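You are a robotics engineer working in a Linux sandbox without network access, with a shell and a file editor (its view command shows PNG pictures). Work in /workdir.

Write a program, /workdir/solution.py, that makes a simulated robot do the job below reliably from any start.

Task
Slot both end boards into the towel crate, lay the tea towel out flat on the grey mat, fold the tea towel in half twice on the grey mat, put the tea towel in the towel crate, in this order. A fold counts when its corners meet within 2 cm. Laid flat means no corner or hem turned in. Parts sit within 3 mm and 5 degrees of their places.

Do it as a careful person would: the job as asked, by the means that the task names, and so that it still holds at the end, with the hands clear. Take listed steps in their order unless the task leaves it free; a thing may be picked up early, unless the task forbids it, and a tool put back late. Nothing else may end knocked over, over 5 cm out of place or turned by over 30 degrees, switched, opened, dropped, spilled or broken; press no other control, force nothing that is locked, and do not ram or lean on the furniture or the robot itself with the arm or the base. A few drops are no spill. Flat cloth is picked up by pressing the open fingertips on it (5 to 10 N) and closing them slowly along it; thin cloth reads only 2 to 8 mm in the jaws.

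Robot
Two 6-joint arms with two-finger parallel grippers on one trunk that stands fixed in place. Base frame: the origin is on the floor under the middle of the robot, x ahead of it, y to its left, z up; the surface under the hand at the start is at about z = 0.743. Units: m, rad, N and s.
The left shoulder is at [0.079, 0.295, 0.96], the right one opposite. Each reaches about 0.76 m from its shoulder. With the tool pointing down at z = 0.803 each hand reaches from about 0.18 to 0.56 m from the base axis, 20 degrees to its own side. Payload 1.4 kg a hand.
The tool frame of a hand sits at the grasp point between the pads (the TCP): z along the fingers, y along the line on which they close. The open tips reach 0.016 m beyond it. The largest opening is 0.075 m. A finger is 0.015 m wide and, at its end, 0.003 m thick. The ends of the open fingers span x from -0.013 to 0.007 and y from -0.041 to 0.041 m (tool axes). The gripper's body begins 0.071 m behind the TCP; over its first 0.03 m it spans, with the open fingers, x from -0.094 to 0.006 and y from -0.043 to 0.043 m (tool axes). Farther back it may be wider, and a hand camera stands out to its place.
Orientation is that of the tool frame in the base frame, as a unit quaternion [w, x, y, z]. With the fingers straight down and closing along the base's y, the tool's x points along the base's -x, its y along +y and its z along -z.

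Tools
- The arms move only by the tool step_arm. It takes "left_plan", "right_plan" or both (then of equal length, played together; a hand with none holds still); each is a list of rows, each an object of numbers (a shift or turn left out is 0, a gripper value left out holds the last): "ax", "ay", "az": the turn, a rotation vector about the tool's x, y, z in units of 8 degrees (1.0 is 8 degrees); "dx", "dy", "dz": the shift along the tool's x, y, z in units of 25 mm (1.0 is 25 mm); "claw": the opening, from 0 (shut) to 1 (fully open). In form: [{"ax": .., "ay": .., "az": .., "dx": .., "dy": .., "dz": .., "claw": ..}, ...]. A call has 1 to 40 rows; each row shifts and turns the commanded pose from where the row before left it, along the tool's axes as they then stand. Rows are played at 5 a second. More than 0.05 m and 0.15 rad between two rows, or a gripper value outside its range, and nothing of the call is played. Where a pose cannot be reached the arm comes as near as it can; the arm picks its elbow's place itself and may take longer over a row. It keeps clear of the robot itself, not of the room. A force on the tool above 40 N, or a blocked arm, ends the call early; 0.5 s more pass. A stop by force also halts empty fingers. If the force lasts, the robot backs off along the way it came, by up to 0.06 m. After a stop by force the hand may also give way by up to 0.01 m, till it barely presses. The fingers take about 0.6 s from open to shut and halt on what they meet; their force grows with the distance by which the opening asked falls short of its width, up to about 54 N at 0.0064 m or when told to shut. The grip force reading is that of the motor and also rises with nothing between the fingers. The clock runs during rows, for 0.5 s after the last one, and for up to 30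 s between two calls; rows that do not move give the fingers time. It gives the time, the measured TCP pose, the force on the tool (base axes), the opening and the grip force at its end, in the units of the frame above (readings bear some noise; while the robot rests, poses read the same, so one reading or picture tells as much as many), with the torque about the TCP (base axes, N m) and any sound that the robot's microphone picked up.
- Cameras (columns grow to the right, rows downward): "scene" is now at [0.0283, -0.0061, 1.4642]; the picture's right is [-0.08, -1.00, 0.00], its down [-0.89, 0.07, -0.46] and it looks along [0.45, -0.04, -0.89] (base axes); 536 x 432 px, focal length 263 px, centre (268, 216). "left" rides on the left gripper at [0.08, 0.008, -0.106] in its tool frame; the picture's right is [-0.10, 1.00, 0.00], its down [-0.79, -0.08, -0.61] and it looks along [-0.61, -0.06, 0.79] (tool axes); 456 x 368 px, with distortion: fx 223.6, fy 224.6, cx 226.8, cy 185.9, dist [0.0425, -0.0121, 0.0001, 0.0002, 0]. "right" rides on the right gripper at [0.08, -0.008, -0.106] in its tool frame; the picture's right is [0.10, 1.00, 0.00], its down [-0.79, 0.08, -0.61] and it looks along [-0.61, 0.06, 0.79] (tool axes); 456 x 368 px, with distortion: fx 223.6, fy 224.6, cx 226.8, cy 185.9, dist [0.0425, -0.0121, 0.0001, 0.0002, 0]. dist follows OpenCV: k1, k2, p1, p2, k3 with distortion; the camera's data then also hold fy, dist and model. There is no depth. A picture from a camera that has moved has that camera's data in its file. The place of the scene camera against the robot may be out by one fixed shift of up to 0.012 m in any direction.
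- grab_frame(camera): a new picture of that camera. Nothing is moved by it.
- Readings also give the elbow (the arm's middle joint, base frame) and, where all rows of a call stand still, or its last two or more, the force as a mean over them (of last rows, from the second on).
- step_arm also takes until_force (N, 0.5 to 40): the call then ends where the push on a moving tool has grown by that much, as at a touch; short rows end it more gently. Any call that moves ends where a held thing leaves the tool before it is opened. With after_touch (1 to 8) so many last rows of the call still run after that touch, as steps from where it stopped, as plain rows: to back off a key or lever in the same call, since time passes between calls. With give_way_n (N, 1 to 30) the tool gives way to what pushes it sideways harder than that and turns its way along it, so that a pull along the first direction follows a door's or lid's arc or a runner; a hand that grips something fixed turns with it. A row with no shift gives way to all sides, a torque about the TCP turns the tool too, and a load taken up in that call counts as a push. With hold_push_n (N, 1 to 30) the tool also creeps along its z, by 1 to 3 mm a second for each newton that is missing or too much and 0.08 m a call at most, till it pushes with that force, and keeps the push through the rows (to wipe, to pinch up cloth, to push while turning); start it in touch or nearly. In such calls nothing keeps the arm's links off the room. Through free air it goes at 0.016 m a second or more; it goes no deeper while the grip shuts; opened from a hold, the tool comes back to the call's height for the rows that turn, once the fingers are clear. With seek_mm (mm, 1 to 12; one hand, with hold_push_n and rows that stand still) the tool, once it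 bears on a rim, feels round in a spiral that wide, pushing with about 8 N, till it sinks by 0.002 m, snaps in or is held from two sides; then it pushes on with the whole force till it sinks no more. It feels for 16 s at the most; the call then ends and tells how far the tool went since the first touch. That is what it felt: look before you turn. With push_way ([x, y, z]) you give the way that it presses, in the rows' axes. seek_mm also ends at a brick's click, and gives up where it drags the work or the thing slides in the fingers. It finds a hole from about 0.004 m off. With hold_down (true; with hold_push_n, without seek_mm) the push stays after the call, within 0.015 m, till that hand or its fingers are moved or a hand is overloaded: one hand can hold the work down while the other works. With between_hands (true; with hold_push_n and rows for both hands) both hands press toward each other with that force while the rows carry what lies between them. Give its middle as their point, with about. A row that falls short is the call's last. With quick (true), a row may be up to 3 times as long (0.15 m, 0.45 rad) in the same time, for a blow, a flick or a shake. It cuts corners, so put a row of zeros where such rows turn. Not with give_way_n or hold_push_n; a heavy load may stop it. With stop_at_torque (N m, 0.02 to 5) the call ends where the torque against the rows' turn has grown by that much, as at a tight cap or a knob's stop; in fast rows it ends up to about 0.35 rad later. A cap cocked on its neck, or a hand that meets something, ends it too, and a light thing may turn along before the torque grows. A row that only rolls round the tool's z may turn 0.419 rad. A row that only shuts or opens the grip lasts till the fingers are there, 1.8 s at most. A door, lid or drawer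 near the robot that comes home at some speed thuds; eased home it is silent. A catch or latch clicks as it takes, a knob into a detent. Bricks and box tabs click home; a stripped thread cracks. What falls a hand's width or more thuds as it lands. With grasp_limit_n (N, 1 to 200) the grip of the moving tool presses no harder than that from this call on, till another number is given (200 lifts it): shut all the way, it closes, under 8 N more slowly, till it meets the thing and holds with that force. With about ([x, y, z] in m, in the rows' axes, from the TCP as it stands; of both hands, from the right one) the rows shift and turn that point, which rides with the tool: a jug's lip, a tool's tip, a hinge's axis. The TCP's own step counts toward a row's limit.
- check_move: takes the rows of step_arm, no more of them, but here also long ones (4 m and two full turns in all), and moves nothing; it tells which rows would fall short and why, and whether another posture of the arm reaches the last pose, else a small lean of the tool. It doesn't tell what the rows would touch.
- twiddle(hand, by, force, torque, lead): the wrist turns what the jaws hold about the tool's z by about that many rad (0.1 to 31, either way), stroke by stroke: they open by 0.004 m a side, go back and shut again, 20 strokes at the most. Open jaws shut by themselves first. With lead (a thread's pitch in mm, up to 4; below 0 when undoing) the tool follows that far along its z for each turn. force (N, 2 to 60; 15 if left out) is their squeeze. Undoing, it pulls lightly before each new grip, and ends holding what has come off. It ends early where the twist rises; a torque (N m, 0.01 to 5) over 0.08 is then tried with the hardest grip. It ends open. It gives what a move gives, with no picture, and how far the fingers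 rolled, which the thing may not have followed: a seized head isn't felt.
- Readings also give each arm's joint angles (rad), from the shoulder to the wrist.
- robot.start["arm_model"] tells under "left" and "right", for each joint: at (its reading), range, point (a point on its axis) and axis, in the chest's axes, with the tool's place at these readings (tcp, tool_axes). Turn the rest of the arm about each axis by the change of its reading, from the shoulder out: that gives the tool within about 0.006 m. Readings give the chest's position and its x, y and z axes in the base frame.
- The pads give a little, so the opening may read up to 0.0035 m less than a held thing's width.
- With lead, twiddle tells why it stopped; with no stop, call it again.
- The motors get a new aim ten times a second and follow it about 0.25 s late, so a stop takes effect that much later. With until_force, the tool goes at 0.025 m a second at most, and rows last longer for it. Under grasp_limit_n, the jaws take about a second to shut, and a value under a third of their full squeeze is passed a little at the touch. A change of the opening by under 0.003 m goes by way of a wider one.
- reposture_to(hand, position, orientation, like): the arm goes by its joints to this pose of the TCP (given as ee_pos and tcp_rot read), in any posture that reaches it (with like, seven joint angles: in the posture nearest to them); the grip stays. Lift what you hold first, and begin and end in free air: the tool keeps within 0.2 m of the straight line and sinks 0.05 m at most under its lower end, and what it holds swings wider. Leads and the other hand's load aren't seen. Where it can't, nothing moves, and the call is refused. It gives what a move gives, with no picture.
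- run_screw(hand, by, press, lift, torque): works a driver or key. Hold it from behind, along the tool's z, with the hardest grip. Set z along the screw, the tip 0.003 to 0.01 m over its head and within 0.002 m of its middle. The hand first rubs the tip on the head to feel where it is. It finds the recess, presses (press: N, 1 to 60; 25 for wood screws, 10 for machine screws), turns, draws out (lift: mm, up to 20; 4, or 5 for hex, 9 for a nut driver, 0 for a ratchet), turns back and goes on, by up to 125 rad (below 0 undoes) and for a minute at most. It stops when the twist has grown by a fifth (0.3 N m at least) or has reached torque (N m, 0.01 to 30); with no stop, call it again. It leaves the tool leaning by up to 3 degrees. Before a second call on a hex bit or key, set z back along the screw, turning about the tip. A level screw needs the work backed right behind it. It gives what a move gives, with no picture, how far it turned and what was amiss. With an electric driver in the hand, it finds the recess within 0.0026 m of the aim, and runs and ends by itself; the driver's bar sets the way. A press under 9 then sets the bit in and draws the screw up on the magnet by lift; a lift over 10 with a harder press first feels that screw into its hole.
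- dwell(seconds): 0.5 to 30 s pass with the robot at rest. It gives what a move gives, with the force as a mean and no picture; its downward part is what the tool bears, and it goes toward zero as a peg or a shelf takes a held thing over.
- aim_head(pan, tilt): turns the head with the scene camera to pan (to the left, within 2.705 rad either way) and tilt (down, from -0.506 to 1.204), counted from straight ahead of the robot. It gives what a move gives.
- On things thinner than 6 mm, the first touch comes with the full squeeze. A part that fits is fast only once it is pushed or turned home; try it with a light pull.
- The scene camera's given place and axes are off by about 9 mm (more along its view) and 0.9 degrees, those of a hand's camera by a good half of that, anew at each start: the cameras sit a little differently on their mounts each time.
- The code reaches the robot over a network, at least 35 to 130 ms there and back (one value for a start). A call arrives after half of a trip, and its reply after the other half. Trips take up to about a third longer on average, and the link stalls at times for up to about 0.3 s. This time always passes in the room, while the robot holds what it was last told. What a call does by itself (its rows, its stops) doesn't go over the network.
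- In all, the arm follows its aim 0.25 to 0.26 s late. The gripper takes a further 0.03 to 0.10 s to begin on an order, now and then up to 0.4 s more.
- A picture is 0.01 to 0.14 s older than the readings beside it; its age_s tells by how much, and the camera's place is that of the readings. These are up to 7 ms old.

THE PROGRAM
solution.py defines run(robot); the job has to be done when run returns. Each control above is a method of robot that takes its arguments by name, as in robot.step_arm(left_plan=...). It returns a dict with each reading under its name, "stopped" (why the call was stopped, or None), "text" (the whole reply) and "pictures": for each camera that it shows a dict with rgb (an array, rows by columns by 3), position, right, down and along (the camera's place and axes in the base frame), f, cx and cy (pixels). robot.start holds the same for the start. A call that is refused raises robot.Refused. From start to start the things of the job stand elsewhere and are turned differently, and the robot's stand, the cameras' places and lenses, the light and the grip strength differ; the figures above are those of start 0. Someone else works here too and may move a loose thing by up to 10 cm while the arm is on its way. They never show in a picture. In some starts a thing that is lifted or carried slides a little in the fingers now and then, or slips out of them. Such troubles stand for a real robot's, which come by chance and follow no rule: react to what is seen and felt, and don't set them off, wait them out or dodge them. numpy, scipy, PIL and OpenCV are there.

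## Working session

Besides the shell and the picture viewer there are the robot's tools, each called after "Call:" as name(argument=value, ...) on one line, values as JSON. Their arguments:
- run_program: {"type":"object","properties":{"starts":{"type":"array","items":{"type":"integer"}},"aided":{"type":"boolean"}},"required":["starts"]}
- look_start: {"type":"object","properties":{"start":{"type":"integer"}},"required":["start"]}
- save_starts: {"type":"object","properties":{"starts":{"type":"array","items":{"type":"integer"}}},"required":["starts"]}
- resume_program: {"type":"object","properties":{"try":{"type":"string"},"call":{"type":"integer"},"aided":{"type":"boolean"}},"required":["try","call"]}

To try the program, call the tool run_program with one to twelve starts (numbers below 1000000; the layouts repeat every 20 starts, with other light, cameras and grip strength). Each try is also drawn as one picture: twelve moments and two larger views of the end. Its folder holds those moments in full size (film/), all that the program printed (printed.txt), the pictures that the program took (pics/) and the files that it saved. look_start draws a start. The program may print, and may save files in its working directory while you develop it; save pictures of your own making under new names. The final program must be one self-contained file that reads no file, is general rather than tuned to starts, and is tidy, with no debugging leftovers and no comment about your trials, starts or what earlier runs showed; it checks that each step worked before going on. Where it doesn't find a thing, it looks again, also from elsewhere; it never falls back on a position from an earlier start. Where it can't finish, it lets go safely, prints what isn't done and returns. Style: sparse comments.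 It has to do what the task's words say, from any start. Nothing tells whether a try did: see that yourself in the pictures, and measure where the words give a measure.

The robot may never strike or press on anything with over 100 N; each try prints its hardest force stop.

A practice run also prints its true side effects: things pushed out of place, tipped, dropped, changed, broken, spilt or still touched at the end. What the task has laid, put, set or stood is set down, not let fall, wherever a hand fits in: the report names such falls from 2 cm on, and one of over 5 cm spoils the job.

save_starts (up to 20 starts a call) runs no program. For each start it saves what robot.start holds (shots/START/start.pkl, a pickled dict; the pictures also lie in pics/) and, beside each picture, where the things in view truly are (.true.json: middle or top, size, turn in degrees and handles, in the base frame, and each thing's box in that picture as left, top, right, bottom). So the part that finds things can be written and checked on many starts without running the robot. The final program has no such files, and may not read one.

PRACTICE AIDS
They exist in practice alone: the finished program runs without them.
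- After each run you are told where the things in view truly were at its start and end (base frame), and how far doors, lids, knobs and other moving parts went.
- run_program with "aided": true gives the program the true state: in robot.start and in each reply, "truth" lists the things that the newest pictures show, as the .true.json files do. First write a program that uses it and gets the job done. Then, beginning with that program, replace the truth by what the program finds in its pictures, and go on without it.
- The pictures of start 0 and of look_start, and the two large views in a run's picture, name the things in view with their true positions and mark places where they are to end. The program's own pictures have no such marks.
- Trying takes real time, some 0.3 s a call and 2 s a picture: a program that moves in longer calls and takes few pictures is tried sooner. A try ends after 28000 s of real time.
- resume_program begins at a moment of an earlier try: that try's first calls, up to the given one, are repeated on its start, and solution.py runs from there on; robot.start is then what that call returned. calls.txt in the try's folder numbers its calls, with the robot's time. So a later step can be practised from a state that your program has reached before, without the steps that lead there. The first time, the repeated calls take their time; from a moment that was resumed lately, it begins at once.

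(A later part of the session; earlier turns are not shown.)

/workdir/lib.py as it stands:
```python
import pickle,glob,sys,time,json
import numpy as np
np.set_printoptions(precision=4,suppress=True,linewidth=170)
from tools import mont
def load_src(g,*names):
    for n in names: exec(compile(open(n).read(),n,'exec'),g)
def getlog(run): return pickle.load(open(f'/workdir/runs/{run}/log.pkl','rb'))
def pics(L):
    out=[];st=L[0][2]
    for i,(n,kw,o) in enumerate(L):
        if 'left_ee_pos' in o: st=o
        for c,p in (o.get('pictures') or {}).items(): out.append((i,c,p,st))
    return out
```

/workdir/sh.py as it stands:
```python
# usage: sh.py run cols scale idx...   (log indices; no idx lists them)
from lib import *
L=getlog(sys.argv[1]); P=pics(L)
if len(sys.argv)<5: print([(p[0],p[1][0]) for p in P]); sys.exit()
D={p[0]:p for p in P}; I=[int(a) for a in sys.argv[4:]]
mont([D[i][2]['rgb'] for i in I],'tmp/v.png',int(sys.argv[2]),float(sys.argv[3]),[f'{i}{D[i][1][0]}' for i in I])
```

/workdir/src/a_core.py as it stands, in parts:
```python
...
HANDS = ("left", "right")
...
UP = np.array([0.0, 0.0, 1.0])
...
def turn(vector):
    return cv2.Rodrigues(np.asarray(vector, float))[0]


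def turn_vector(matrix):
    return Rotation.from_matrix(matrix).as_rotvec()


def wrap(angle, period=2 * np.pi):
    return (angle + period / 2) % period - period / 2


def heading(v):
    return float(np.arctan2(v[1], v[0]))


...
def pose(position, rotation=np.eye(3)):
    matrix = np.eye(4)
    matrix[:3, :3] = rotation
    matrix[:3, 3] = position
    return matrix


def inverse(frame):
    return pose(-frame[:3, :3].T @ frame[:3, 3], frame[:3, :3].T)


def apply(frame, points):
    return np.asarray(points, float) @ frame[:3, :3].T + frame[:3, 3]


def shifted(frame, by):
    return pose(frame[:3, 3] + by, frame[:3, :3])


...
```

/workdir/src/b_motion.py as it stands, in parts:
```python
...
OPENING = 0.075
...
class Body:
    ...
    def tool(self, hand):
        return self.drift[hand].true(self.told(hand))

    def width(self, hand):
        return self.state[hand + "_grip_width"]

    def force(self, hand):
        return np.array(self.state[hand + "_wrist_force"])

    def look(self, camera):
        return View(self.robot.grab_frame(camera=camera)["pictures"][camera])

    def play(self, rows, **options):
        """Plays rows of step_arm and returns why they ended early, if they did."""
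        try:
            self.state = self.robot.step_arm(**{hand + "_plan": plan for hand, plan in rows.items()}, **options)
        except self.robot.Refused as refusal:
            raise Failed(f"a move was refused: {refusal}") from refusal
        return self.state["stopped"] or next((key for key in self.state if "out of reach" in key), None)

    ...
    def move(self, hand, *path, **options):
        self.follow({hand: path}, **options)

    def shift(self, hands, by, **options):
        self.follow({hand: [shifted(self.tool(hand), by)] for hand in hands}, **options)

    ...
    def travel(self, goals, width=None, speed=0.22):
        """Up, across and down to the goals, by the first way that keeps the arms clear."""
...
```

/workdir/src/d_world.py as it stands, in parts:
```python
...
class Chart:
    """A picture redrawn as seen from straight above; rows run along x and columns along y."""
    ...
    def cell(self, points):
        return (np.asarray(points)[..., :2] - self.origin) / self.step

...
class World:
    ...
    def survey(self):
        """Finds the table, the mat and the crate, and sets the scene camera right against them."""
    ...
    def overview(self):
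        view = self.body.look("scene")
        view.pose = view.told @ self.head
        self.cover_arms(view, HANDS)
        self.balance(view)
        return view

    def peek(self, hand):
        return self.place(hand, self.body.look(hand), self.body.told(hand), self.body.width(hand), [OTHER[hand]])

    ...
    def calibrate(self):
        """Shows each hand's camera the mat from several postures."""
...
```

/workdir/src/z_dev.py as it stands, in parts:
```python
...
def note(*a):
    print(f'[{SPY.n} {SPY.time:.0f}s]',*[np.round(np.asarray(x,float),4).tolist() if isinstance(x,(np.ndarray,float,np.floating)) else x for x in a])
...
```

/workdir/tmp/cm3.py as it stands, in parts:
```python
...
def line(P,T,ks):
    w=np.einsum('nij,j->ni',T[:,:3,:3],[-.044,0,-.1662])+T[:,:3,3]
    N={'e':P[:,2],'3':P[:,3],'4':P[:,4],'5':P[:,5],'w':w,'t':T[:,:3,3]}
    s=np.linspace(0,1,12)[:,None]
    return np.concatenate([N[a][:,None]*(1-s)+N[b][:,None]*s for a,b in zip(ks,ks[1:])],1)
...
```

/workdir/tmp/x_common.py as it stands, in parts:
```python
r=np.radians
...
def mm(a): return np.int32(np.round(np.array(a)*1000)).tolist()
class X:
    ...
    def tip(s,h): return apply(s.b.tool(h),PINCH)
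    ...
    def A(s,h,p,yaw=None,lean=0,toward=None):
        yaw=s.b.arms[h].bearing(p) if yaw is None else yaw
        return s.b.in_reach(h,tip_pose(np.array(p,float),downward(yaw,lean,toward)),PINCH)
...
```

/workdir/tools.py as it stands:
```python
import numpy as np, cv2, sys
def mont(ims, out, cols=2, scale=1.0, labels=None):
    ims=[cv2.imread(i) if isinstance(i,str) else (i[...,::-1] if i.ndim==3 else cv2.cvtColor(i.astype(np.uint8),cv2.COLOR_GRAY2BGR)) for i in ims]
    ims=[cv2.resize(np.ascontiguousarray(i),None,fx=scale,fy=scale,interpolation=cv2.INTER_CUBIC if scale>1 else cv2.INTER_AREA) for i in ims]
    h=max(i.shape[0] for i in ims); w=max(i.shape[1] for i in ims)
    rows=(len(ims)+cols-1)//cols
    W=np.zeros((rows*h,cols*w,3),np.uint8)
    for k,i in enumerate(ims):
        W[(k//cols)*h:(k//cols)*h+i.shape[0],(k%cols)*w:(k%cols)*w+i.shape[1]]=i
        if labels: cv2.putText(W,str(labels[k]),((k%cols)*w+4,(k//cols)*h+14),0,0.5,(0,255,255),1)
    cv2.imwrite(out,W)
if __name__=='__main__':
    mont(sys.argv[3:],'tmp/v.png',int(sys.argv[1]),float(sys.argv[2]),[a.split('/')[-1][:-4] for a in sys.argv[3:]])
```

Call:
run_program(starts=[0,4,7,13], aided=true)

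```text
start 0: the program ran to its end; ended at 49 s after 38 calls; force stops 0; side effects: tt towel is still touched; picture: runs/009_start0/film.png
truly, at the start (base frame, m): end board middle [0.254, 0.306, 0.778], turned -67.0 degrees; end board middle [0.3, 0.326, 0.778], turned -67.0 degrees; tea towel middle [0.498, 0.309, 0.759], its own corners [[0.451, 0.386, 0.741], [0.403, 0.274, 0.741], [0.595, 0.3, 0.741], [0.554, 0.376, 0.741]], 24% lying open; grey mat top [0.445, -0.07, 0.743], turned -90.0 degrees; towel crate top [0.405, -0.465, 0.748], turned -90.0 degrees; board rest middle [0.277, 0.316, 0.75], turned -67.0 degrees
truly, at the end (base frame, m): end board middle [0.254, 0.306, 0.778], turned -67.0 degrees; end board middle [0.3, 0.326, 0.778], turned -67.0 degrees; tea towel middle [0.467, 0.095, 0.763], its own corners [[0.431, 0.028, 0.744], [0.41, 0.164, 0.748], [0.449, -0.01, 0.744], [0.482, -0.097, 0.749]], 30% lying open; grey mat top [0.445, -0.07, 0.743], turned -90.0 degrees; towel crate top [0.405, -0.465, 0.748], turned -90.0 degrees; board rest middle [0.277, 0.316, 0.75], turned -67.0 degrees; towel crate middle [0.405, -0.465, 0.77], turned -90.0 degrees
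CRASH ems()}, speed=speed, spin=0.68, width=width)
    ~~~~~~~~~~~^^^^^^^^^^^^^^^^^^^^^^^^^^^^^^^^^^^^^^^^^^^^^^^^^^^^^^^^^^^^^^^^^^^^^^^^^^^^^^^^^^^^^^^^^^^^^^^^^^^
  File "solution.py", line 332, in follow
    aims = [self.told(hand), *map(self.drift[hand].told, path)]
           ^^^^^^^^^^^^^^^^^^^^^^^^^^^^^^^^^^^^^^^^^^^^^^^^^^^^
  File "solution.py", line 216, in told
    return nudged(true, -self.slopes(guess) @ self.values)
                         ~~~~~~~~~~~^^^^^^^
  File "solution.py", line 203, in slopes
    raise Failed("a pose is out of reach")
<run_path>.Failed: a pose is out of reach

wall 95 cpu 4

start 4: the program ran to its end; ended at 93 s after 57 calls; force stops 0; side effects: tt towel is still touched; picture: runs/009_start4/film.png
truly, at the start (base frame, m): end board middle [0.297, 0.355, 0.778], turned -92.0 degrees; end board middle [0.347, 0.353, 0.778], turned -92.0 degrees; tea towel middle [0.498, 0.309, 0.759], its own corners [[0.451, 0.386, 0.741], [0.403, 0.274, 0.741], [0.595, 0.3, 0.741], [0.554, 0.376, 0.741]], 24% lying open; grey mat top [0.445, -0.07, 0.743], turned -90.0 degrees; towel crate top [0.405, -0.465, 0.748], turned -90.0 degrees; board rest middle [0.322, 0.354, 0.75], turned -92.0 degrees
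truly, at the end (base frame, m): end board middle [0.297, 0.355, 0.778], turned -92.0 degrees; end board middle [0.347, 0.353, 0.778], turned -92.0 degrees; tea towel middle [0.446, 0.085, 0.763], its own corners [[0.442, 0.019, 0.744], [0.364, 0.207, 0.741], [0.438, -0.008, 0.744], [0.484, -0.081, 0.746]], 29% lying open; grey mat top [0.445, -0.07, 0.743], turned -90.0 degrees; towel crate top [0.405, -0.465, 0.748], turned -90.0 degrees; board rest middle [0.322, 0.354, 0.75], turned -92.0 degrees; towel crate middle [0.405, -0.465, 0.77], turned -90.0 degrees
CRASH Traceback (most recent call last):
  File "solution.py", line 936, in run
    try: _run(SPY)
         ~~~~^^^^^
  File "solution.py", line 895, in run
    take('right',i,x.tip('left')-c[i])
    ~~~~^^^^^^^^^^^^^^^^^^^^^^^^^^^^^^
  File "solution.py", line 890, in take
    raise Failed('pinch')
<run_path>.Failed: pinch

wall 212 cpu 3

start 7: the program ran to its end; ended at 110 s after 69 calls; force stops 0; side effects: none; picture: runs/009_start7/film.png
truly, at the start (base frame, m): end board middle [0.298, 0.356, 0.778], turned -84.0 degrees; end board middle [0.348, 0.361, 0.778], turned -84.0 degrees; tea towel middle [0.498, 0.309, 0.759], its own corners [[0.451, 0.386, 0.741], [0.403, 0.274, 0.741], [0.595, 0.3, 0.741], [0.554, 0.376, 0.741]], 24% lying open; grey mat top [0.445, -0.07, 0.743], turned -90.0 degrees; towel crate top [0.405, -0.465, 0.748], turned -90.0 degrees; board rest middle [0.323, 0.358, 0.75], turned -84.0 degrees; towel crate middle [0.405, -0.465, 0.77], turned -90.0 degrees
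truly, at the end (base frame, m): end board middle [0.298, 0.356, 0.778], turned -84.0 degrees; end board middle [0.348, 0.361, 0.778], turned -84.0 degrees; tea towel middle [0.331, -0.109, 0.749], its own corners [[0.491, -0.132, 0.751], [0.349, 0.118, 0.744], [0.475, -0.064, 0.744], [0.357, -0.327, 0.759]], 51% lying open; grey mat top [0.445, -0.07, 0.743], turned -90.0 degrees; towel crate middle [0.405, -0.465, 0.77], turned -90.0 degrees
CRASH File "solution.py", line 853, in pinch
    b.travel({h:shifted(T,UP*.06) for h,T in goals.items()},width=width)
    ~~~~~~~~^^^^^^^^^^^^^^^^^^^^^^^^^^^^^^^^^^^^^^^^^^^^^^^^^^^^^^^^^^^^
  File "solution.py", line 404, in travel
    self.follow({hand: path + [goals[hand]] for hand, path in paths.items()}, speed=speed, spin=0.68, width=width)
    ~~~~~~~~~~~^^^^^^^^^^^^^^^^^^^^^^^^^^^^^^^^^^^^^^^^^^^^^^^^^^^^^^^^^^^^^^^^^^^^^^^^^^^^^^^^^^^^^^^^^^^^^^^^^^^
  File "solution.py", line 339, in follow
    raise Halted(reason)
<run_path>.Halted: left hand out of reach, approached as far as the arm can

wall 251 cpu 4

start 13: the program ran to its end; ended at 157 s after 112 calls; force stops 1, the hardest at 46 N; side effects: tt towel is still touched; picture: runs/009_start13/film.png
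truly, at the start (base frame, m): end board middle [0.277, 0.35, 0.778], turned -110.0 degrees; end board middle [0.324, 0.333, 0.778], turned -110.0 degrees; tea towel middle [0.498, 0.309, 0.759], its own corners [[0.451, 0.386, 0.741], [0.403, 0.274, 0.741], [0.595, 0.3, 0.741], [0.554, 0.376, 0.741]], 24% lying open; grey mat top [0.445, -0.07, 0.743], turned -90.0 degrees; towel crate top [0.405, -0.465, 0.748], turned -90.0 degrees; board rest middle [0.301, 0.342, 0.75], turned -110.0 degrees; towel crate middle [0.405, -0.465, 0.77], turned -90.0 degrees
truly, at the end (base frame, m): end board middle [0.277, 0.35, 0.778], turned -110.0 degrees; end board middle [0.324, 0.333, 0.778], turned -110.0 degrees; tea towel middle [0.477, -0.27, 0.762], its own corners [[0.376, -0.299, 0.768], [0.45, -0.085, 0.744], [0.594, -0.299, 0.79], [0.344, -0.339, 0.803]], 31% lying open; grey mat top [0.445, -0.07, 0.743], turned -90.0 degrees; towel crate top [0.405, -0.465, 0.748], turned -90.0 degrees; board rest middle [0.301, 0.342, 0.75], turned -110.0 degrees; towel crate middle [0.405, -0.465, 0.77], turned -90.0 degrees
CRASH Traceback (most recent call last):
  File "solution.py", line 936, in run
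    try: _run(SPY)
         ~~~~^^^^^
  File "solution.py", line 910, in run
    b.follow({h:[shifted(b.tool(h),UP*(.75-x.tip(h)[2]))] for h in HANDS}); b.look('left'); b.look('right')
    ~~~~~~~~^^^^^^^^^^^^^^^^^^^^^^^^^^^^^^^^^^^^^^^^^^^^^^^^^^^^^^^^^^^^^^
  File "solution.py", line 339, in follow
    raise Halted(reason)
<run_path>.Halted: stopped in row 2 (right hand): the force on the tool passed its limit at 46 N (the readings are from after the stop); the commanded pose is now the measured one

wall 369 cpu 5
```

```bash
cd /workdir; cut -c1-230 runs/009_start4/out.txt; echo; cut -c1-250 runs/009_start13/out.txt; ./py sh.py 009_start4;  ./py sh.py 009_start13
```

```text
[3 5s] {'table': ([564, -64, 740], np.float64(-89.8)), 'mat': ([467, -66, 740], np.float64(-89.9)), 'crate': ([427, -461, 740], np.float64(-0.1))}
[18 22s] cal
[25 39s] pinch ('l', [448, 289, 748], [1.1, 0.2, 9.5], 0.005) [[466, 392, 741], [436, 264, 741], [616, 304, 741], [575, 379, 741]] 0.25
[26 40s] lifted ('l', [446, 289, 756], [6.1, 0.1, -2.7], 0.0023) [[466, 392, 741], [433, 266, 741], [615, 304, 741], [575, 379, 741]] 0.25
[28 45s] hang ('l', [446, -95, 1199], [-4.7, 5.9, -7.7], 0.0023) [[477, -106, 943], [441, -32, 1141], [488, -112, 956], [553, -59, 861]] 0.1
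[30 50s] laid ('l', [441, 239, 795], [-3.0, -0.4, 0.9], 0.0023) [[464, 21, 744], [386, 211, 741], [456, -5, 744], [501, -79, 748]] 0.29
[38 66s] pinch ('r', [511, -49, 745], [-0.8, 0.5, 8.2], 0.0) [[465, 23, 744], [386, 211, 741], [456, -5, 744], [501, -76, 746]] 0.29
[39 67s] lifted ('r', [503, -54, 750], [2.1, 1.0, 0.1], 0.0) [[465, 23, 744], [386, 211, 741], [456, -5, 744], [500, -76, 744]] 0.29
[47 82s] pinch ('r', [506, -37, 745], [-1.5, -1.1, 8.6], 0.0) [[464, 23, 744], [386, 211, 741], [461, -3, 744], [503, -76, 747]] 0.29
[48 84s] lifted ('r', [495, -42, 748], [-0.6, -0.4, -1.0], 0.0) [[464, 23, 744], [386, 211, 741], [460, -3, 744], [503, -76, 747]] 0.29
[55 92s] pinch ('r', [506, -30, 745], [-0.8, -1.7, 6.8], 0.0001) [[464, 23, 744], [386, 211, 741], [460, -4, 744], [506, -77, 747]] 0.29
[56 93s] lifted ('r', [496, -37, 750], [2.6, 2.3, -1.8], 0.0001) [[464, 23, 744], [386, 211, 741], [460, -4, 744], [506, -77, 746]] 0.29
CRASH Traceback (most recent call last):
  File "solution.py", line 936, in run
    try: _run(SPY)
         ~~~~^^^^^
  File "solution.py", line 895, in run
    take('right',i,x.tip('left')-c[i])
    ~~~~^^^^^^^^^^^^^^^^^^^^^^^^^^^^^^
  File "solution.py", line 890, in take
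    raise Failed('pinch')
<run_path>.Failed: pinch


[3 4s] {'table': ([537, -76, 740], np.float64(-89.9)), 'mat': ([446, -77, 740], np.float64(-89.6)), 'crate': ([410, -473, 740], np.float64(0.2))}
[24 25s] cal
[31 38s] pinch ('l', [426, 273, 746], [-3.5, 0.0, 8.0], 0.0027) [[442, 380, 741], [413, 256, 741], [593, 294, 741], [552, 368, 741]] 0.25
[32 39s] lifted ('l', [422, 273, 756], [5.1, 0.1, -3.1], 0.0023) [[443, 380, 741], [411, 258, 741], [593, 294, 741], [552, 368, 741]] 0.25
[34 44s] hang ('l', [449, -101, 1196], [-6.9, 6.3, -8.9], 0.0023) [[443, -134, 924], [454, -104, 1101], [455, -146, 928], [529, -185, 831]] 0.14
[36 48s] laid ('l', [437, 242, 793], [0.3, -0.9, 2.3], 0.0021) [[427, 11, 744], [448, 161, 748], [442, -7, 744], [494, -124, 753]] 0.28
[42 58s] pinch ('r', [492, -94, 749], [-3.3, -0.6, 7.8], 0.0024) [[427, 12, 744], [448, 161, 747], [444, -7, 744], [491, -106, 744]] 0.28
[43 59s] lifted ('r', [491, -94, 753], [-8.8, -5.2, 1.2], 0.0024) [[427, 12, 744], [448, 161, 747], [444, -7, 744], [492, -108, 744]] 0.28
[46 63s] stretch 0.4237 0.0057 [5.6271, 3.3883] [0.0022, 0.0023]
[47 64s] stretch 0.4291 0.0054 [5.813, 4.2015] [0.0022, 0.0023]
[47 64s] hang ('l', [501, 146, 1114], [4.8, -5.8, 3.3], 0.0022) ('r', [500, -283, 1119], [1.2, 4.2, 0.4], 0.0023) [[509, 0, 869], [545, 182, 1023], [498, -90, 940], [517, -288, 1114]] 0.14
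[49 69s] laid ('l', [272, 144, 769], [4.0, -5.4, -1.7], 0.0021) ('r', [269, -293, 769], [2.6, 2.6, 0.1], 0.0023) [[523, -35, 752], [340, 171, 745], [432, -104, 744], [282, -301, 759]] 0.48
[61 88s] pinch ('r', [411, -82, 749], [4.8, 4.3, 8.4], 0.0001) [[519, -41, 751], [341, 175, 744], [425, -96, 744], [346, -167, 746]] 0.47
[62 89s] lifted ('r', [407, -84, 754], [2.7, 2.3, -1.2], 0.0001) [[519, -39, 753], [341, 175, 744], [426, -97, 747], [346, -166, 746]] 0.48
[70 99s] pinch ('r', [403, -73, 749], [0.6, 0.1, 9.0], 0.0021) [[515, -45, 751], [341, 176, 744], [426, -97, 746], [346, -168, 747]] 0.46
[71 100s] lifted ('r', [400, -74, 754], [2.2, 2.2, -1.9], 0.0021) [[513, -45, 752], [341, 176, 744], [426, -97, 747], [346, -168, 747]] 0.47
[74 104s] stretch 0.268 0.0028 [12.9249, 10.7554] [0.0025, 0.0021]
[75 105s] stretch 0.2693 0.0013 [13.3579, 9.8974] [0.0025, 0.0021]
[75 105s] hang ('l', [496, 65, 1114], [4.7, -13.0, 4.0], 0.0025) ('r', [505, -204, 1130], [1.0, 10.1, 2.6], 0.0021) [[505, -181, 1067], [540, 66, 1026], [517, 38, 837], [479, -248, 845]] 0.11
[77 110s] laid ('l', [278, 47, 773], [1.1, -13.4, -1.7], 0.0025) ('r', [277, -224, 771], [3.3, 10.6, 0.2], 0.0021) [[337, -201, 748], [381, 56, 753], [553, 39, 746], [529, -268, 745]] 0.6
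[82 116s] free [[339, -193, 745], [380, 63, 749], [554, 39, 746], [529, -268, 745]] 0.64
[90 134s] pinch ('l', [561, 7, 744], [-4.1, 2.8, 8.8], 0.0) ('r', [518, -253, 748], [-3.2, -1.1, 9.1], 0.0019) [[346, -192, 745], [394, 65, 752], [567, 19, 744], [522, -259, 743]] 0.65
[91 135s] lifted ('l', [554, 12, 747], [11.6, -6.2, 0.4], 0.0) ('r', [515, -254, 752], [-2.9, -1.4, 1.1], 0.0019) [[346, -192, 745], [394, 65, 752], [566, 20, 744], [521, -259, 744]] 0.65
[95 139s] stretch 0.3907 0.013 [1.4068, 0.6796] [0.0, 0.0019]
[96 140s] stretch 0.4033 0.0126 [2.0186, -0.9606] [0.0, 0.0019]
[97 141s] stretch 0.4145 0.0112 [-0.5046, -0.0867] [0.0, 0.0019]
[98 142s] stretch 0.4265 0.012 [-0.7064, -0.2794] [0.0, 0.0019]
[99 143s] stretch 0.4378 0.0113 [0.5909, -0.0806] [0.0, 0.0019]
[100 144s] stretch 0.45 0.0122 [1.3959, 0.7003] [0.0, 0.0019]
[101 144s] stretch 0.4621 0.0121 [0.9047, -0.2843] [0.0, 0.0019]
[102 145s] stretch 0.4741 0.012 [2.602, 1.2125] [0.0, 0.0019]
[103 146s] stretch 0.4857 0.0116 [1.0015, 0.028] [0.0, 0.0019]
[104 147s] stretch 0.4969 0.0112 [-1.5377, -0.2054] [0.0, 0.0019]
[105 148s] stretch 0.5075 0.0106 [3.2042, 0.0117] [0.0, 0.0019]
[106 149s] stretch 0.5208 0.0133 [-1.4082, -0.1908] [0.0, 0.0019]
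[107 150s] stretch 0.5329 0.0121 [0.6971, 0.5029] [0.0, 0.0019]
[108 151s] stretch 0.5444 0.0115 [1.1089, -0.0901] [0.0, 0.0019]
[108 151s] hang ('l', [503, 201, 1109], [4.1, -1.1, 3.6], 0.0) ('r', [499, -344, 1119], [-1.5, -0.1, -1.9], 0.0019) [[364, -323, 757], [451, -89, 744], [478, -395, 870], [512, -348, 1108]] 0.29
[110 156s] laid ('l', [261, 198, 771], [3.4, -2.7, -2.1], 0.0) ('r', [330, -343, 802], [3.2, 5.0, 25.8], 0.0019) [[378, -307, 768], [451, -92, 744], [598, -308, 791], [342, -346, 801]] 0.31
CRASH Traceback (most recent call last):
  File "solution.py", line 936, in run
    try: _run(SPY)
         ~~~~^^^^^
  File "solution.py", line 910, in run
    b.follow({h:[shifted(b.tool(h),UP*(.75-x.tip(h)[2]))] for h in HANDS}); b.look('left'); b.look('right')
    ~~~~~~~~^^^^^^^^^^^^^^^^^^^^^^^^^^^^^^^^^^^^^^^^^^^^^^^^^^^^^^^^^^^^^^
  File "solution.py", line 339, in follow
    raise Halted(reason)
<run_path>.Halted: stopped in row 2 (right hand): the force on the tool passed its limit at 46 N (the readings are from after the stop); the commanded pose is now the measured one

[(0, 's'), (0, 'r'), (0, 'l'), (3, 's'), (5, 'l'), (6, 'r'), (8, 'l'), (9, 'r'), (11, 'l'), (12, 'r'), (14, 'l'), (15, 'r'), (17, 'l'), (18, 'r'), (20, 'l'), (27, 'l'), (29, 's'), (31, 's'), (33, 'r'), (40, 'r'), (42, 'r'), (49, 'r'), (51, 'r'), (57, 'r')]
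[(0, 's'), (0, 'r'), (0, 'l'), (3, 's'), (5, 'l'), (6, 'r'), (8, 'l'), (9, 'r'), (11, 'l'), (12, 'r'), (14, 'l'), (15, 'r'), (17, 'l'), (18, 'r'), (20, 'l'), (21, 'r'), (23, 'l'), (24, 'r'), (26, 'l'), (33, 'l'), (35, 's'), (37, 's'), (39, 'r'), (44, 'r'), (48, 's'), (50, 's'), (54, 's'), (56, 'r'), (63, 'r'), (65, 'r'), (72, 'r'), (76, 's'), (78, 's'), (82, 's'), (84, 'l'), (85, 'r'), (92, 'l'), (93, 'r'), (109, 's'), (111, 's')]
```

```bash
cd /workdir && ./py -c "
from lib import *
ims=[];lab=[]
for run,I in (('009_start4',(20,27,33,40)),('009_start13',(39,44,84,92,50,54,78,82))):
    D={p[0]:p for p in pics(getlog(run))}
    for i in I:
        im=D[i][2]['rgb']; ims.append(im[40:290,60:400] if D[i][1]!='scene' else im[90:340,100:440]); lab.append(i)
mont(ims,'tmp/v.png',4,1.1,lab)
"
```

```text
(no output)
```

View /workdir/tmp/v.png

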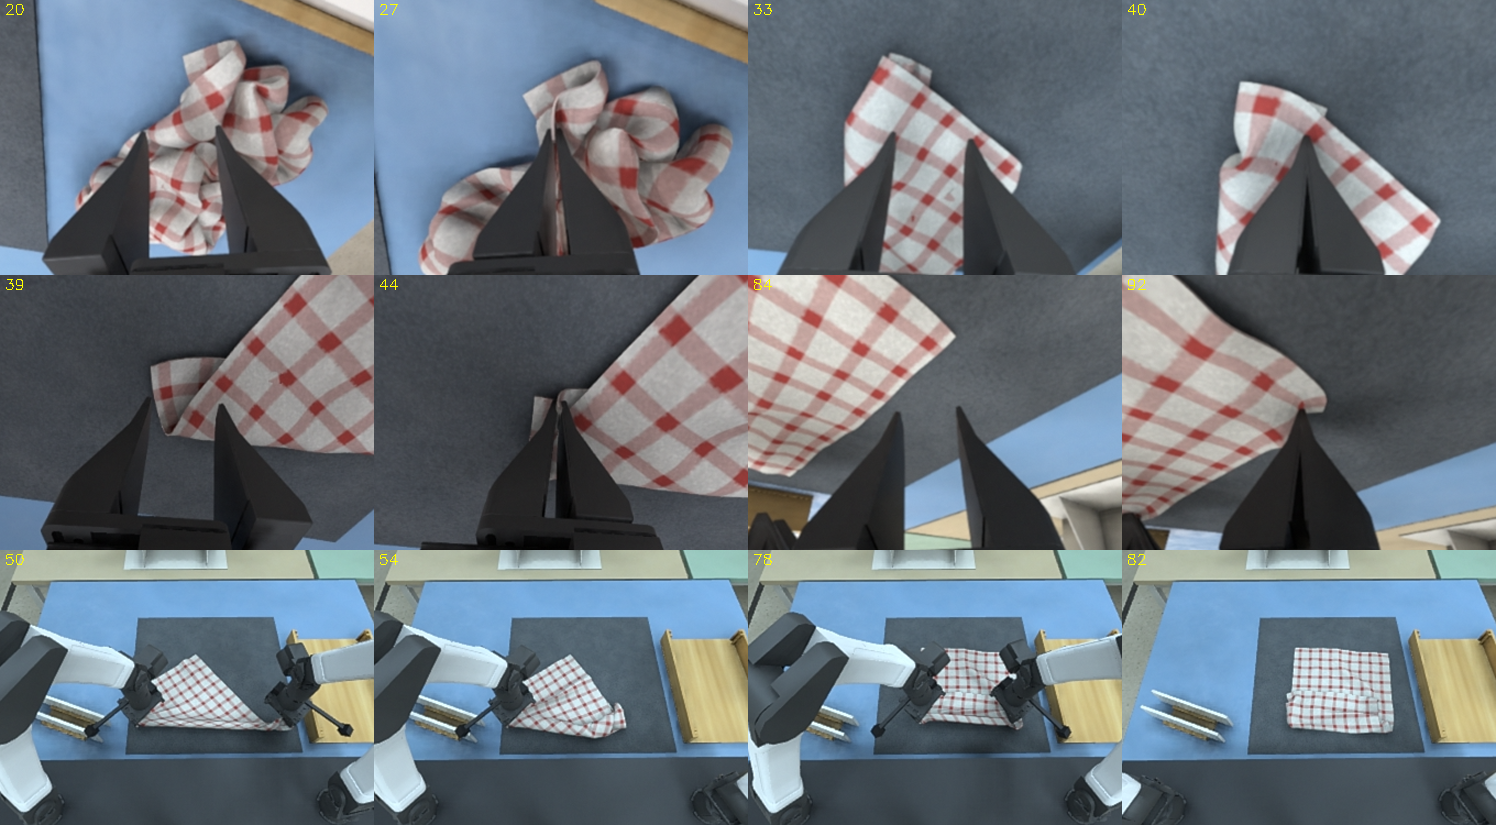

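```bash
cd /workdir && cat >> tmp/x_common.py <<'EOF'
    def save(s):
        st=dict(frames={k:v.tolist() for k,v in s.w.frames.items()},head=s.w.head.tolist(),mount={k:v.tolist() for k,v in s.w.mount.items()},drift={h:(d.values.tolist(),d.doubt.tolist()) for h,d in s.b.drift.items()})
        open('cal.txt','w').write(repr(st))
    def setup(s):
        w=s.w; w.survey(); w.calibrate(); s.save()
        W=w.frames['mat']@pose([0,0,0],turn(UP*(wrap(heading(w.frames['mat'][:3,0]),np.pi/2)-heading(w.frames['mat'][:3,0]))))@pose([-.445,.07,-.74])
        c0=s.corners; s.corners=lambda:apply(W,c0())
EOF
cat > tmp/x2.py <<'EOF'

def run(robot):
    x=X(robot); b=x.b; w=x.w; A=x.A
    seed=int(_time.time()*1000)%100000; rng=np.random.default_rng(seed); note(seed,_time.time())
    h='right'
    T0=A(h,[.475,-.17,.745],0,r(10))
    b.travel({h:shifted(T0,UP*.03)})
    for k in range(14):
        wd=rng.choice([.02,.03,.04,.055,.075]); push=rng.choice([2,6,10]); n=rng.choice([5,15]); yaw=rng.choice([0,45]); 
        T=A(h,[.475+rng.uniform(-.015,.015),-.15+rng.uniform(-.04,.04),.745],r(yaw),r(10))
        b.move(h,shifted(T,UP*.03),width=wd); b.move(h,shifted(T,UP*.006)); p0=x.tip(h); R0=b.tool(h)
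        b.play({h:[{}]*9},hold_push_n=float(push)); p1=x.tip(h); R1=b.tool(h); f1=b.force(h)
        st=b.play({h:[{'claw':c} for c in np.linspace(wd/OPENING,0,n+1)[1:]]+[{}]},hold_push_n=float(push))
        note(wd,push,n,yaw,'->',b.width(h),mm(p0),mm(p1-p0),mm(x.tip(h)-p1),np.degrees(turn_vector((inverse(R0)@R1)[:3,:3])).round(1),f1,b.force(h),st)
        b.look(h)
        b.play({h:[{'claw':c} for c in np.linspace(0,wd/OPENING,5)[1:]]},hold_push_n=3.)
        b.shift([h],UP*.07); b.look(h)
EOF
./mk tmp/x_common.py tmp/x2.py
```

```text
(no output)
```

Call:
resume_program(try="009_start13", call=81, aided=true)

```text
start 13: the program ran to its end; ended at 339 s after 113 calls; force stops 0; side effects: none; picture: runs/010_start13/film.png
truly, at the start (base frame, m): end board middle [0.277, 0.35, 0.778], turned -110.0 degrees; end board middle [0.324, 0.333, 0.778], turned -110.0 degrees; tea towel middle [0.498, 0.309, 0.759], its own corners [[0.451, 0.386, 0.741], [0.403, 0.274, 0.741], [0.595, 0.3, 0.741], [0.554, 0.376, 0.741]], 24% lying open; grey mat top [0.445, -0.07, 0.743], turned -90.0 degrees; towel crate top [0.405, -0.465, 0.748], turned -90.0 degrees; board rest middle [0.301, 0.342, 0.75], turned -110.0 degrees; towel crate middle [0.405, -0.465, 0.77], turned -90.0 degrees
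truly, at the end (base frame, m): end board middle [0.277, 0.35, 0.778], turned -110.0 degrees; end board middle [0.324, 0.333, 0.778], turned -110.0 degrees; tea towel middle [0.437, -0.109, 0.751], its own corners [[0.426, -0.187, 0.75], [0.423, 0.044, 0.753], [0.599, 0.008, 0.745], [0.543, -0.221, 0.744]], 47% lying open; grey mat top [0.445, -0.07, 0.743], turned -90.0 degrees; towel crate middle [0.405, -0.465, 0.77], turned -90.0 degrees; board rest middle [0.301, 0.342, 0.75], turned -110.0 degrees
wall 458 cpu 1
```

Call:
resume_program(try="009_start13", call=81, aided=true)

```text
start 13: the program ran to its end; ended at 327 s after 113 calls; force stops 0; side effects: none; picture: runs/011_start13/film.png
truly, at the start (base frame, m): end board middle [0.277, 0.35, 0.778], turned -110.0 degrees; end board middle [0.324, 0.333, 0.778], turned -110.0 degrees; tea towel middle [0.498, 0.309, 0.759], its own corners [[0.451, 0.386, 0.741], [0.403, 0.274, 0.741], [0.595, 0.3, 0.741], [0.554, 0.376, 0.741]], 24% lying open; grey mat top [0.445, -0.07, 0.743], turned -90.0 degrees; towel crate top [0.405, -0.465, 0.748], turned -90.0 degrees; board rest middle [0.301, 0.342, 0.75], turned -110.0 degrees; towel crate middle [0.405, -0.465, 0.77], turned -90.0 degrees
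truly, at the end (base frame, m): end board middle [0.277, 0.35, 0.778], turned -110.0 degrees; end board middle [0.324, 0.333, 0.778], turned -110.0 degrees; tea towel middle [0.445, -0.125, 0.751], its own corners [[0.411, -0.208, 0.751], [0.46, 0.025, 0.751], [0.595, 0.009, 0.745], [0.564, -0.237, 0.745]], 48% lying open; grey mat top [0.445, -0.07, 0.743], turned -90.0 degrees; towel crate middle [0.405, -0.465, 0.77], turned -90.0 degrees; board rest middle [0.301, 0.342, 0.75], turned -110.0 degrees
wall 369 cpu 1
```

```bash
cd /workdir; cat runs/010*/out.txt runs/011*/out.txt | cut -c1-200
```

```text
[0 0s] 19812 1797957319.8135
[5 130s] 0.075 6 15 0 -> 0.0021 [475, -170, 758] [0, 0, -12] [6, 3, -1] [0.3, 0.5, -0.1] [-4.5, -1.3, 5.3] [-3.7, -1.6, 9.3] None
[13 156s] 0.03 10 15 0 -> 0.0073 [466, -184, 757] [2, -1, -12] [3, 2, -1] [0.3, 0.3, -0.1] [-4.8, -1.7, 9.0] [-5.0, -1.5, 13.1] None
[21 170s] 0.075 6 5 0 -> 0.0021 [486, -151, 751] [3, 1, -5] [5, 0, -1] [-0.1, -0.2, -0.2] [-4.5, -2.9, 5.4] [-2.9, -0.6, 9.7] None
[29 181s] 0.03 6 5 0 -> 0.0022 [473, -150, 757] [1, 1, -12] [4, 1, -1] [-0.0, -0.0, -0.1] [-2.8, -1.1, 5.1] [-3.3, -1.2, 8.6] None
[37 206s] 0.02 2 15 45 -> 0.0011 [464, -128, 753] [1, 1, -7] [3, 1, 0] [-0.1, 0.1, -0.1] [-2.1, -0.7, 3.7] [-1.2, -1.3, 6.4] None
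[45 219s] 0.02 6 15 45 -> 0.0013 [486, -154, 754] [2, 0, -9] [5, 1, 0] [-0.2, 0.2, 0.2] [-3.2, -1.4, 5.9] [-2.8, -0.8, 8.8] None
[53 231s] 0.055 10 15 45 -> 0.0025 [471, -135, 758] [0, 0, -13] [7, 2, -1] [0.1, 0.8, 0.4] [-5.6, -2.2, 7.9] [-1.2, -1.9, 14.5] None
[61 249s] 0.02 6 15 45 -> 0.0019 [487, -144, 749] [1, 2, -4] [5, 0, -1] [-0.2, 0.2, 0.0] [-5.1, -1.4, 6.2] [-0.8, -0.2, 9.5] None
[69 264s] 0.075 10 5 0 -> 0.0042 [475, -137, 758] [2, 1, -13] [11, 3, -1] [0.1, 0.4, -0.0] [-4.7, -1.3, 9.0] [-3.1, -1.3, 12.8] None
[77 288s] 0.075 6 15 0 -> 0.0038 [481, -152, 757] [1, 0, -11] [12, 1, -1] [-0.0, -0.1, -0.1] [-5.1, -0.7, 6.1] [-2.5, -1.4, 8.7] None
[85 299s] 0.02 2 5 45 -> 0.0013 [470, -138, 757] [1, 0, -11] [3, 1, -1] [-0.2, 0.2, 0.1] [-3.4, -1.8, 3.9] [-0.9, -0.6, 4.4] None
[93 309s] 0.03 6 5 45 -> 0.0023 [482, -174, 750] [1, 0, -4] [5, 0, -1] [0.0, 0.0, 0.3] [-3.0, -1.7, 6.0] [-2.4, -0.9, 8.0] None
[101 321s] 0.055 10 15 45 -> 0.0028 [465, -128, 750] [2, 2, -5] [9, 1, 0] [0.5, 0.2, 0.5] [-9.1, -4.5, 10.6] [-3.5, -1.4, 12.2] None
[109 336s] 0.04 10 5 45 -> 0.0058 [484, -186, 758] [0, 3, -14] [-3, 5, 0] [-0.5, 0.5, -0.1] [-4.7, -2.1, 8.0] [-3.4, -1.3, 13.7] None
[0 0s] 10322 1797957810.3229
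[5 138s] 0.02 10 15 0 -> 0.0 [471, -123, 752] [0, 0, -8] [5, 3, -1] [0.3, 0.5, -0.4] [-5.3, -2.2, 8.5] [-3.0, -1.1, 12.6] None
[13 149s] 0.02 10 5 45 -> 0.0 [472, -189, 758] [1, 1, -13] [5, -1, 0] [-0.2, 0.3, 0.4] [-6.3, -1.4, 9.0] [-4.0, -2.5, 11.6] None
[21 165s] 0.055 10 5 0 -> 0.0021 [465, -163, 754] [2, 0, -10] [4, -1, -1] [0.5, 0.6, -0.0] [-5.2, -1.5, 7.9] [-4.8, -1.9, 13.5] None
[29 184s] 0.03 10 5 0 -> 0.0023 [468, -145, 750] [2, 0, -5] [3, 2, -1] [0.2, 0.6, -0.5] [1.7, 0.6, 7.9] [-4.3, -1.1, 12.8] None
[37 196s] 0.03 2 5 45 -> 0.002 [477, -154, 750] [0, 0, -4] [5, 1, 0] [0.1, -0.1, -0.0] [-3.4, -1.7, 4.7] [-0.5, -1.0, 4.8] None
[45 208s] 0.04 10 15 45 -> 0.0022 [462, -123, 749] [1, 1, -5] [4, 1, 0] [0.2, 0.5, 0.5] [-4.7, -2.3, 9.3] [-0.9, -1.1, 14.1] None
[53 226s] 0.075 2 15 0 -> 0.0025 [472, -130, 752] [2, -1, -7] [5, 0, 0] [0.1, 0.1, 0.3] [-4.4, -1.1, 5.2] [-2.2, -0.1, 5.5] None
[61 243s] 0.075 10 15 0 -> 0.0034 [474, -150, 757] [1, -2, -12] [7, 3, -1] [0.2, 0.5, 0.1] [-1.7, 0.2, 8.7] [-3.5, -1.0, 13.6] None
[69 256s] 0.055 10 15 45 -> 0.0035 [477, -158, 755] [1, 3, -10] [8, 0, -1] [-0.1, 0.5, 0.2] [-4.2, -1.6, 8.8] [-0.3, -0.7, 12.5] None
[77 267s] 0.04 10 5 0 -> 0.002 [484, -115, 751] [2, 0, -6] [4, 0, -1] [0.2, 0.3, -0.0] [-5.5, -0.8, 9.4] [-2.7, -1.3, 11.9] None
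[85 284s] 0.04 2 15 0 -> 0.0073 [477, -151, 757] [1, 0, -11] [2, -4, 0] [0.1, 0.2, -0.1] [-2.5, -0.3, 2.7] [-3.5, -0.9, 5.9] None
[93 295s] 0.02 6 5 45 -> 0.0017 [464, -123, 751] [1, 2, -6] [3, 0, 0] [-0.1, 0.2, 0.0] [-1.0, -1.4, 6.3] [-3.2, -1.5, 8.3] None
[101 309s] 0.055 2 5 45 -> 0.0032 [464, -114, 749] [1, 1, -3] [-1, 3, -1] [0.1, -0.2, 0.1] [-3.1, -1.7, 3.3] [-2.7, -1.6, 5.1] None
[109 324s] 0.075 10 5 45 -> 0.0046 [487, -172, 749] [2, 2, -4] [8, 2, -1] [-0.0, 0.1, 0.3] [-5.2, -1.8, 8.2] [-5.0, -1.7, 12.5] None
```

```bash
cd /workdir && cat > cr.py <<'EOF'
# usage: cr.py cols scale run:i,j,k ...  (cropped montage)
from lib import *
ims=[];lab=[]
for a in sys.argv[3:]:
    run,I=a.split(':'); D={p[0]:p for p in pics(getlog(run))}
    for i in map(int,I.split(',')):
        im=D[i][2]['rgb']; ims.append(im[30:280,60:400] if D[i][1]!='scene' else im[90:340,100:440]); lab.append(run.split('start')[1]+':'+str(i))
mont(ims,'tmp/v.png',int(sys.argv[1]),float(sys.argv[2]),lab)
EOF
./py cr.py 5 0.9 011_start13:6,9,22,25,30,33,38,41,54,57 010_start13:6,9,22,25,33
```

```text
(no output)
```

View /workdir/tmp/v.png

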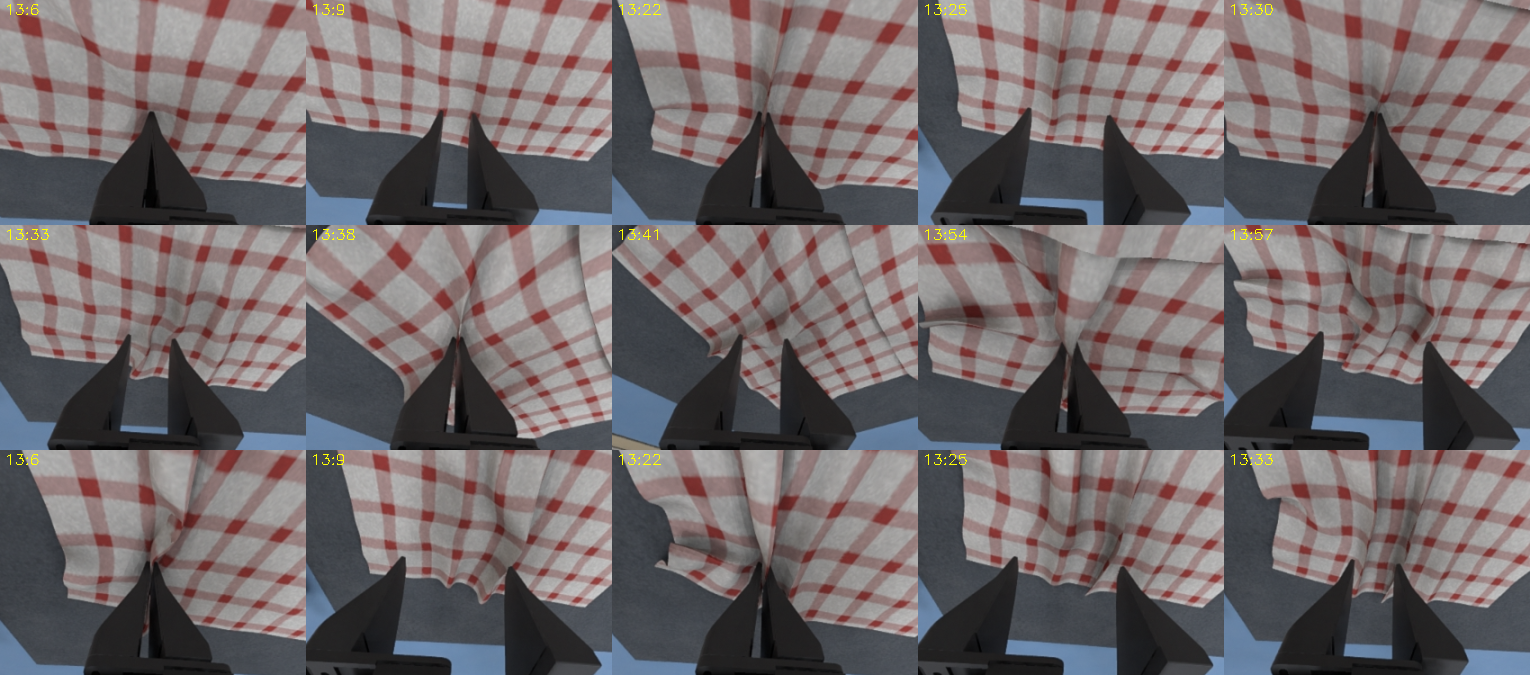

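```bash
cd /workdir && cat > replay.py <<'EOF'
# replays a log through the current sources: Replay acts as the robot
from lib import *
class Replay:
    class Refused(Exception): pass
    def __init__(s,L): s.L=L; s.n=0; s.start=L[0][2]
    def __getattr__(s,name):
        def call(**kw):
            s.n+=1
            assert s.L[s.n][0]==name,(s.n,name,s.L[s.n][0])
            return s.L[s.n][2]
        return call
def rebuild(g,L):
    R=Replay(L); b=g['Body'](R); w=g['World'](b)
    def trav(*a,**k):
        while L[R.n+1][0]=='step_arm': R.n+=1; b.state=L[R.n][2]
    b.travel=b.park=trav
    w.survey(); w.calibrate(); del b.travel,b.park
    def goto(i):
        j=i
        while 'left_ee_pos' not in L[j][2]: j-=1
        b.state=L[j][2]; R.n=i-1
        if L[i][0]!='grab_frame': return
        cam=L[i][1]['camera']
        return w.overview() if cam=='scene' else w.peek(cam)
    return b,w,goto
EOF
cat > tmp/t2.py <<'EOF'
from replay import *
load_src(globals(),'src/a_core.py','src/b_motion.py','src/c_edges.py','src/d_world.py')
ims=[];lab=[]
for run in ('009_start4','009_start13','009_start7'):
    L=getlog(run); b,w,goto=rebuild(globals(),L); last={}
    for i,(n,kw,o) in enumerate(L):
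        if n=='grab_frame' and kw['camera']!='scene' and i>18: last[kw['camera']]=(goto(i),b.width(kw['camera']))
        if 'hold_push_n' in kw:
            for h in HANDS:
                if h+'_plan' not in kw: continue
                goto(i-1); T=b.tool(h); goto(i); T2=b.tool(h); v,wd=last[h]
                c=Chart(v,.745,T[:3,3],.16,.0006); im=c.rgb.clip(0,255).astype(np.uint8).copy()
                for s in (-1,1): cv2.line(im,*[tuple(np.int32(c.cell(apply(T,[x,s*(wd/2+.0015),.016]))[::-1])) for x in (-.002,.007)],(0,255,0),3)
                cv2.circle(im,tuple(np.int32(c.cell(apply(T2,[.004,0,.016]))[::-1])),3,(0,0,255),-1)
                ims.append(im); lab.append(f'{b.width(h)} tilt {np.degrees(T2[2,1]):.1f}')
mont(ims,'tmp/v.png',5,1,lab)
EOF
./py tmp/t2.py
```

```text
(no output)
```

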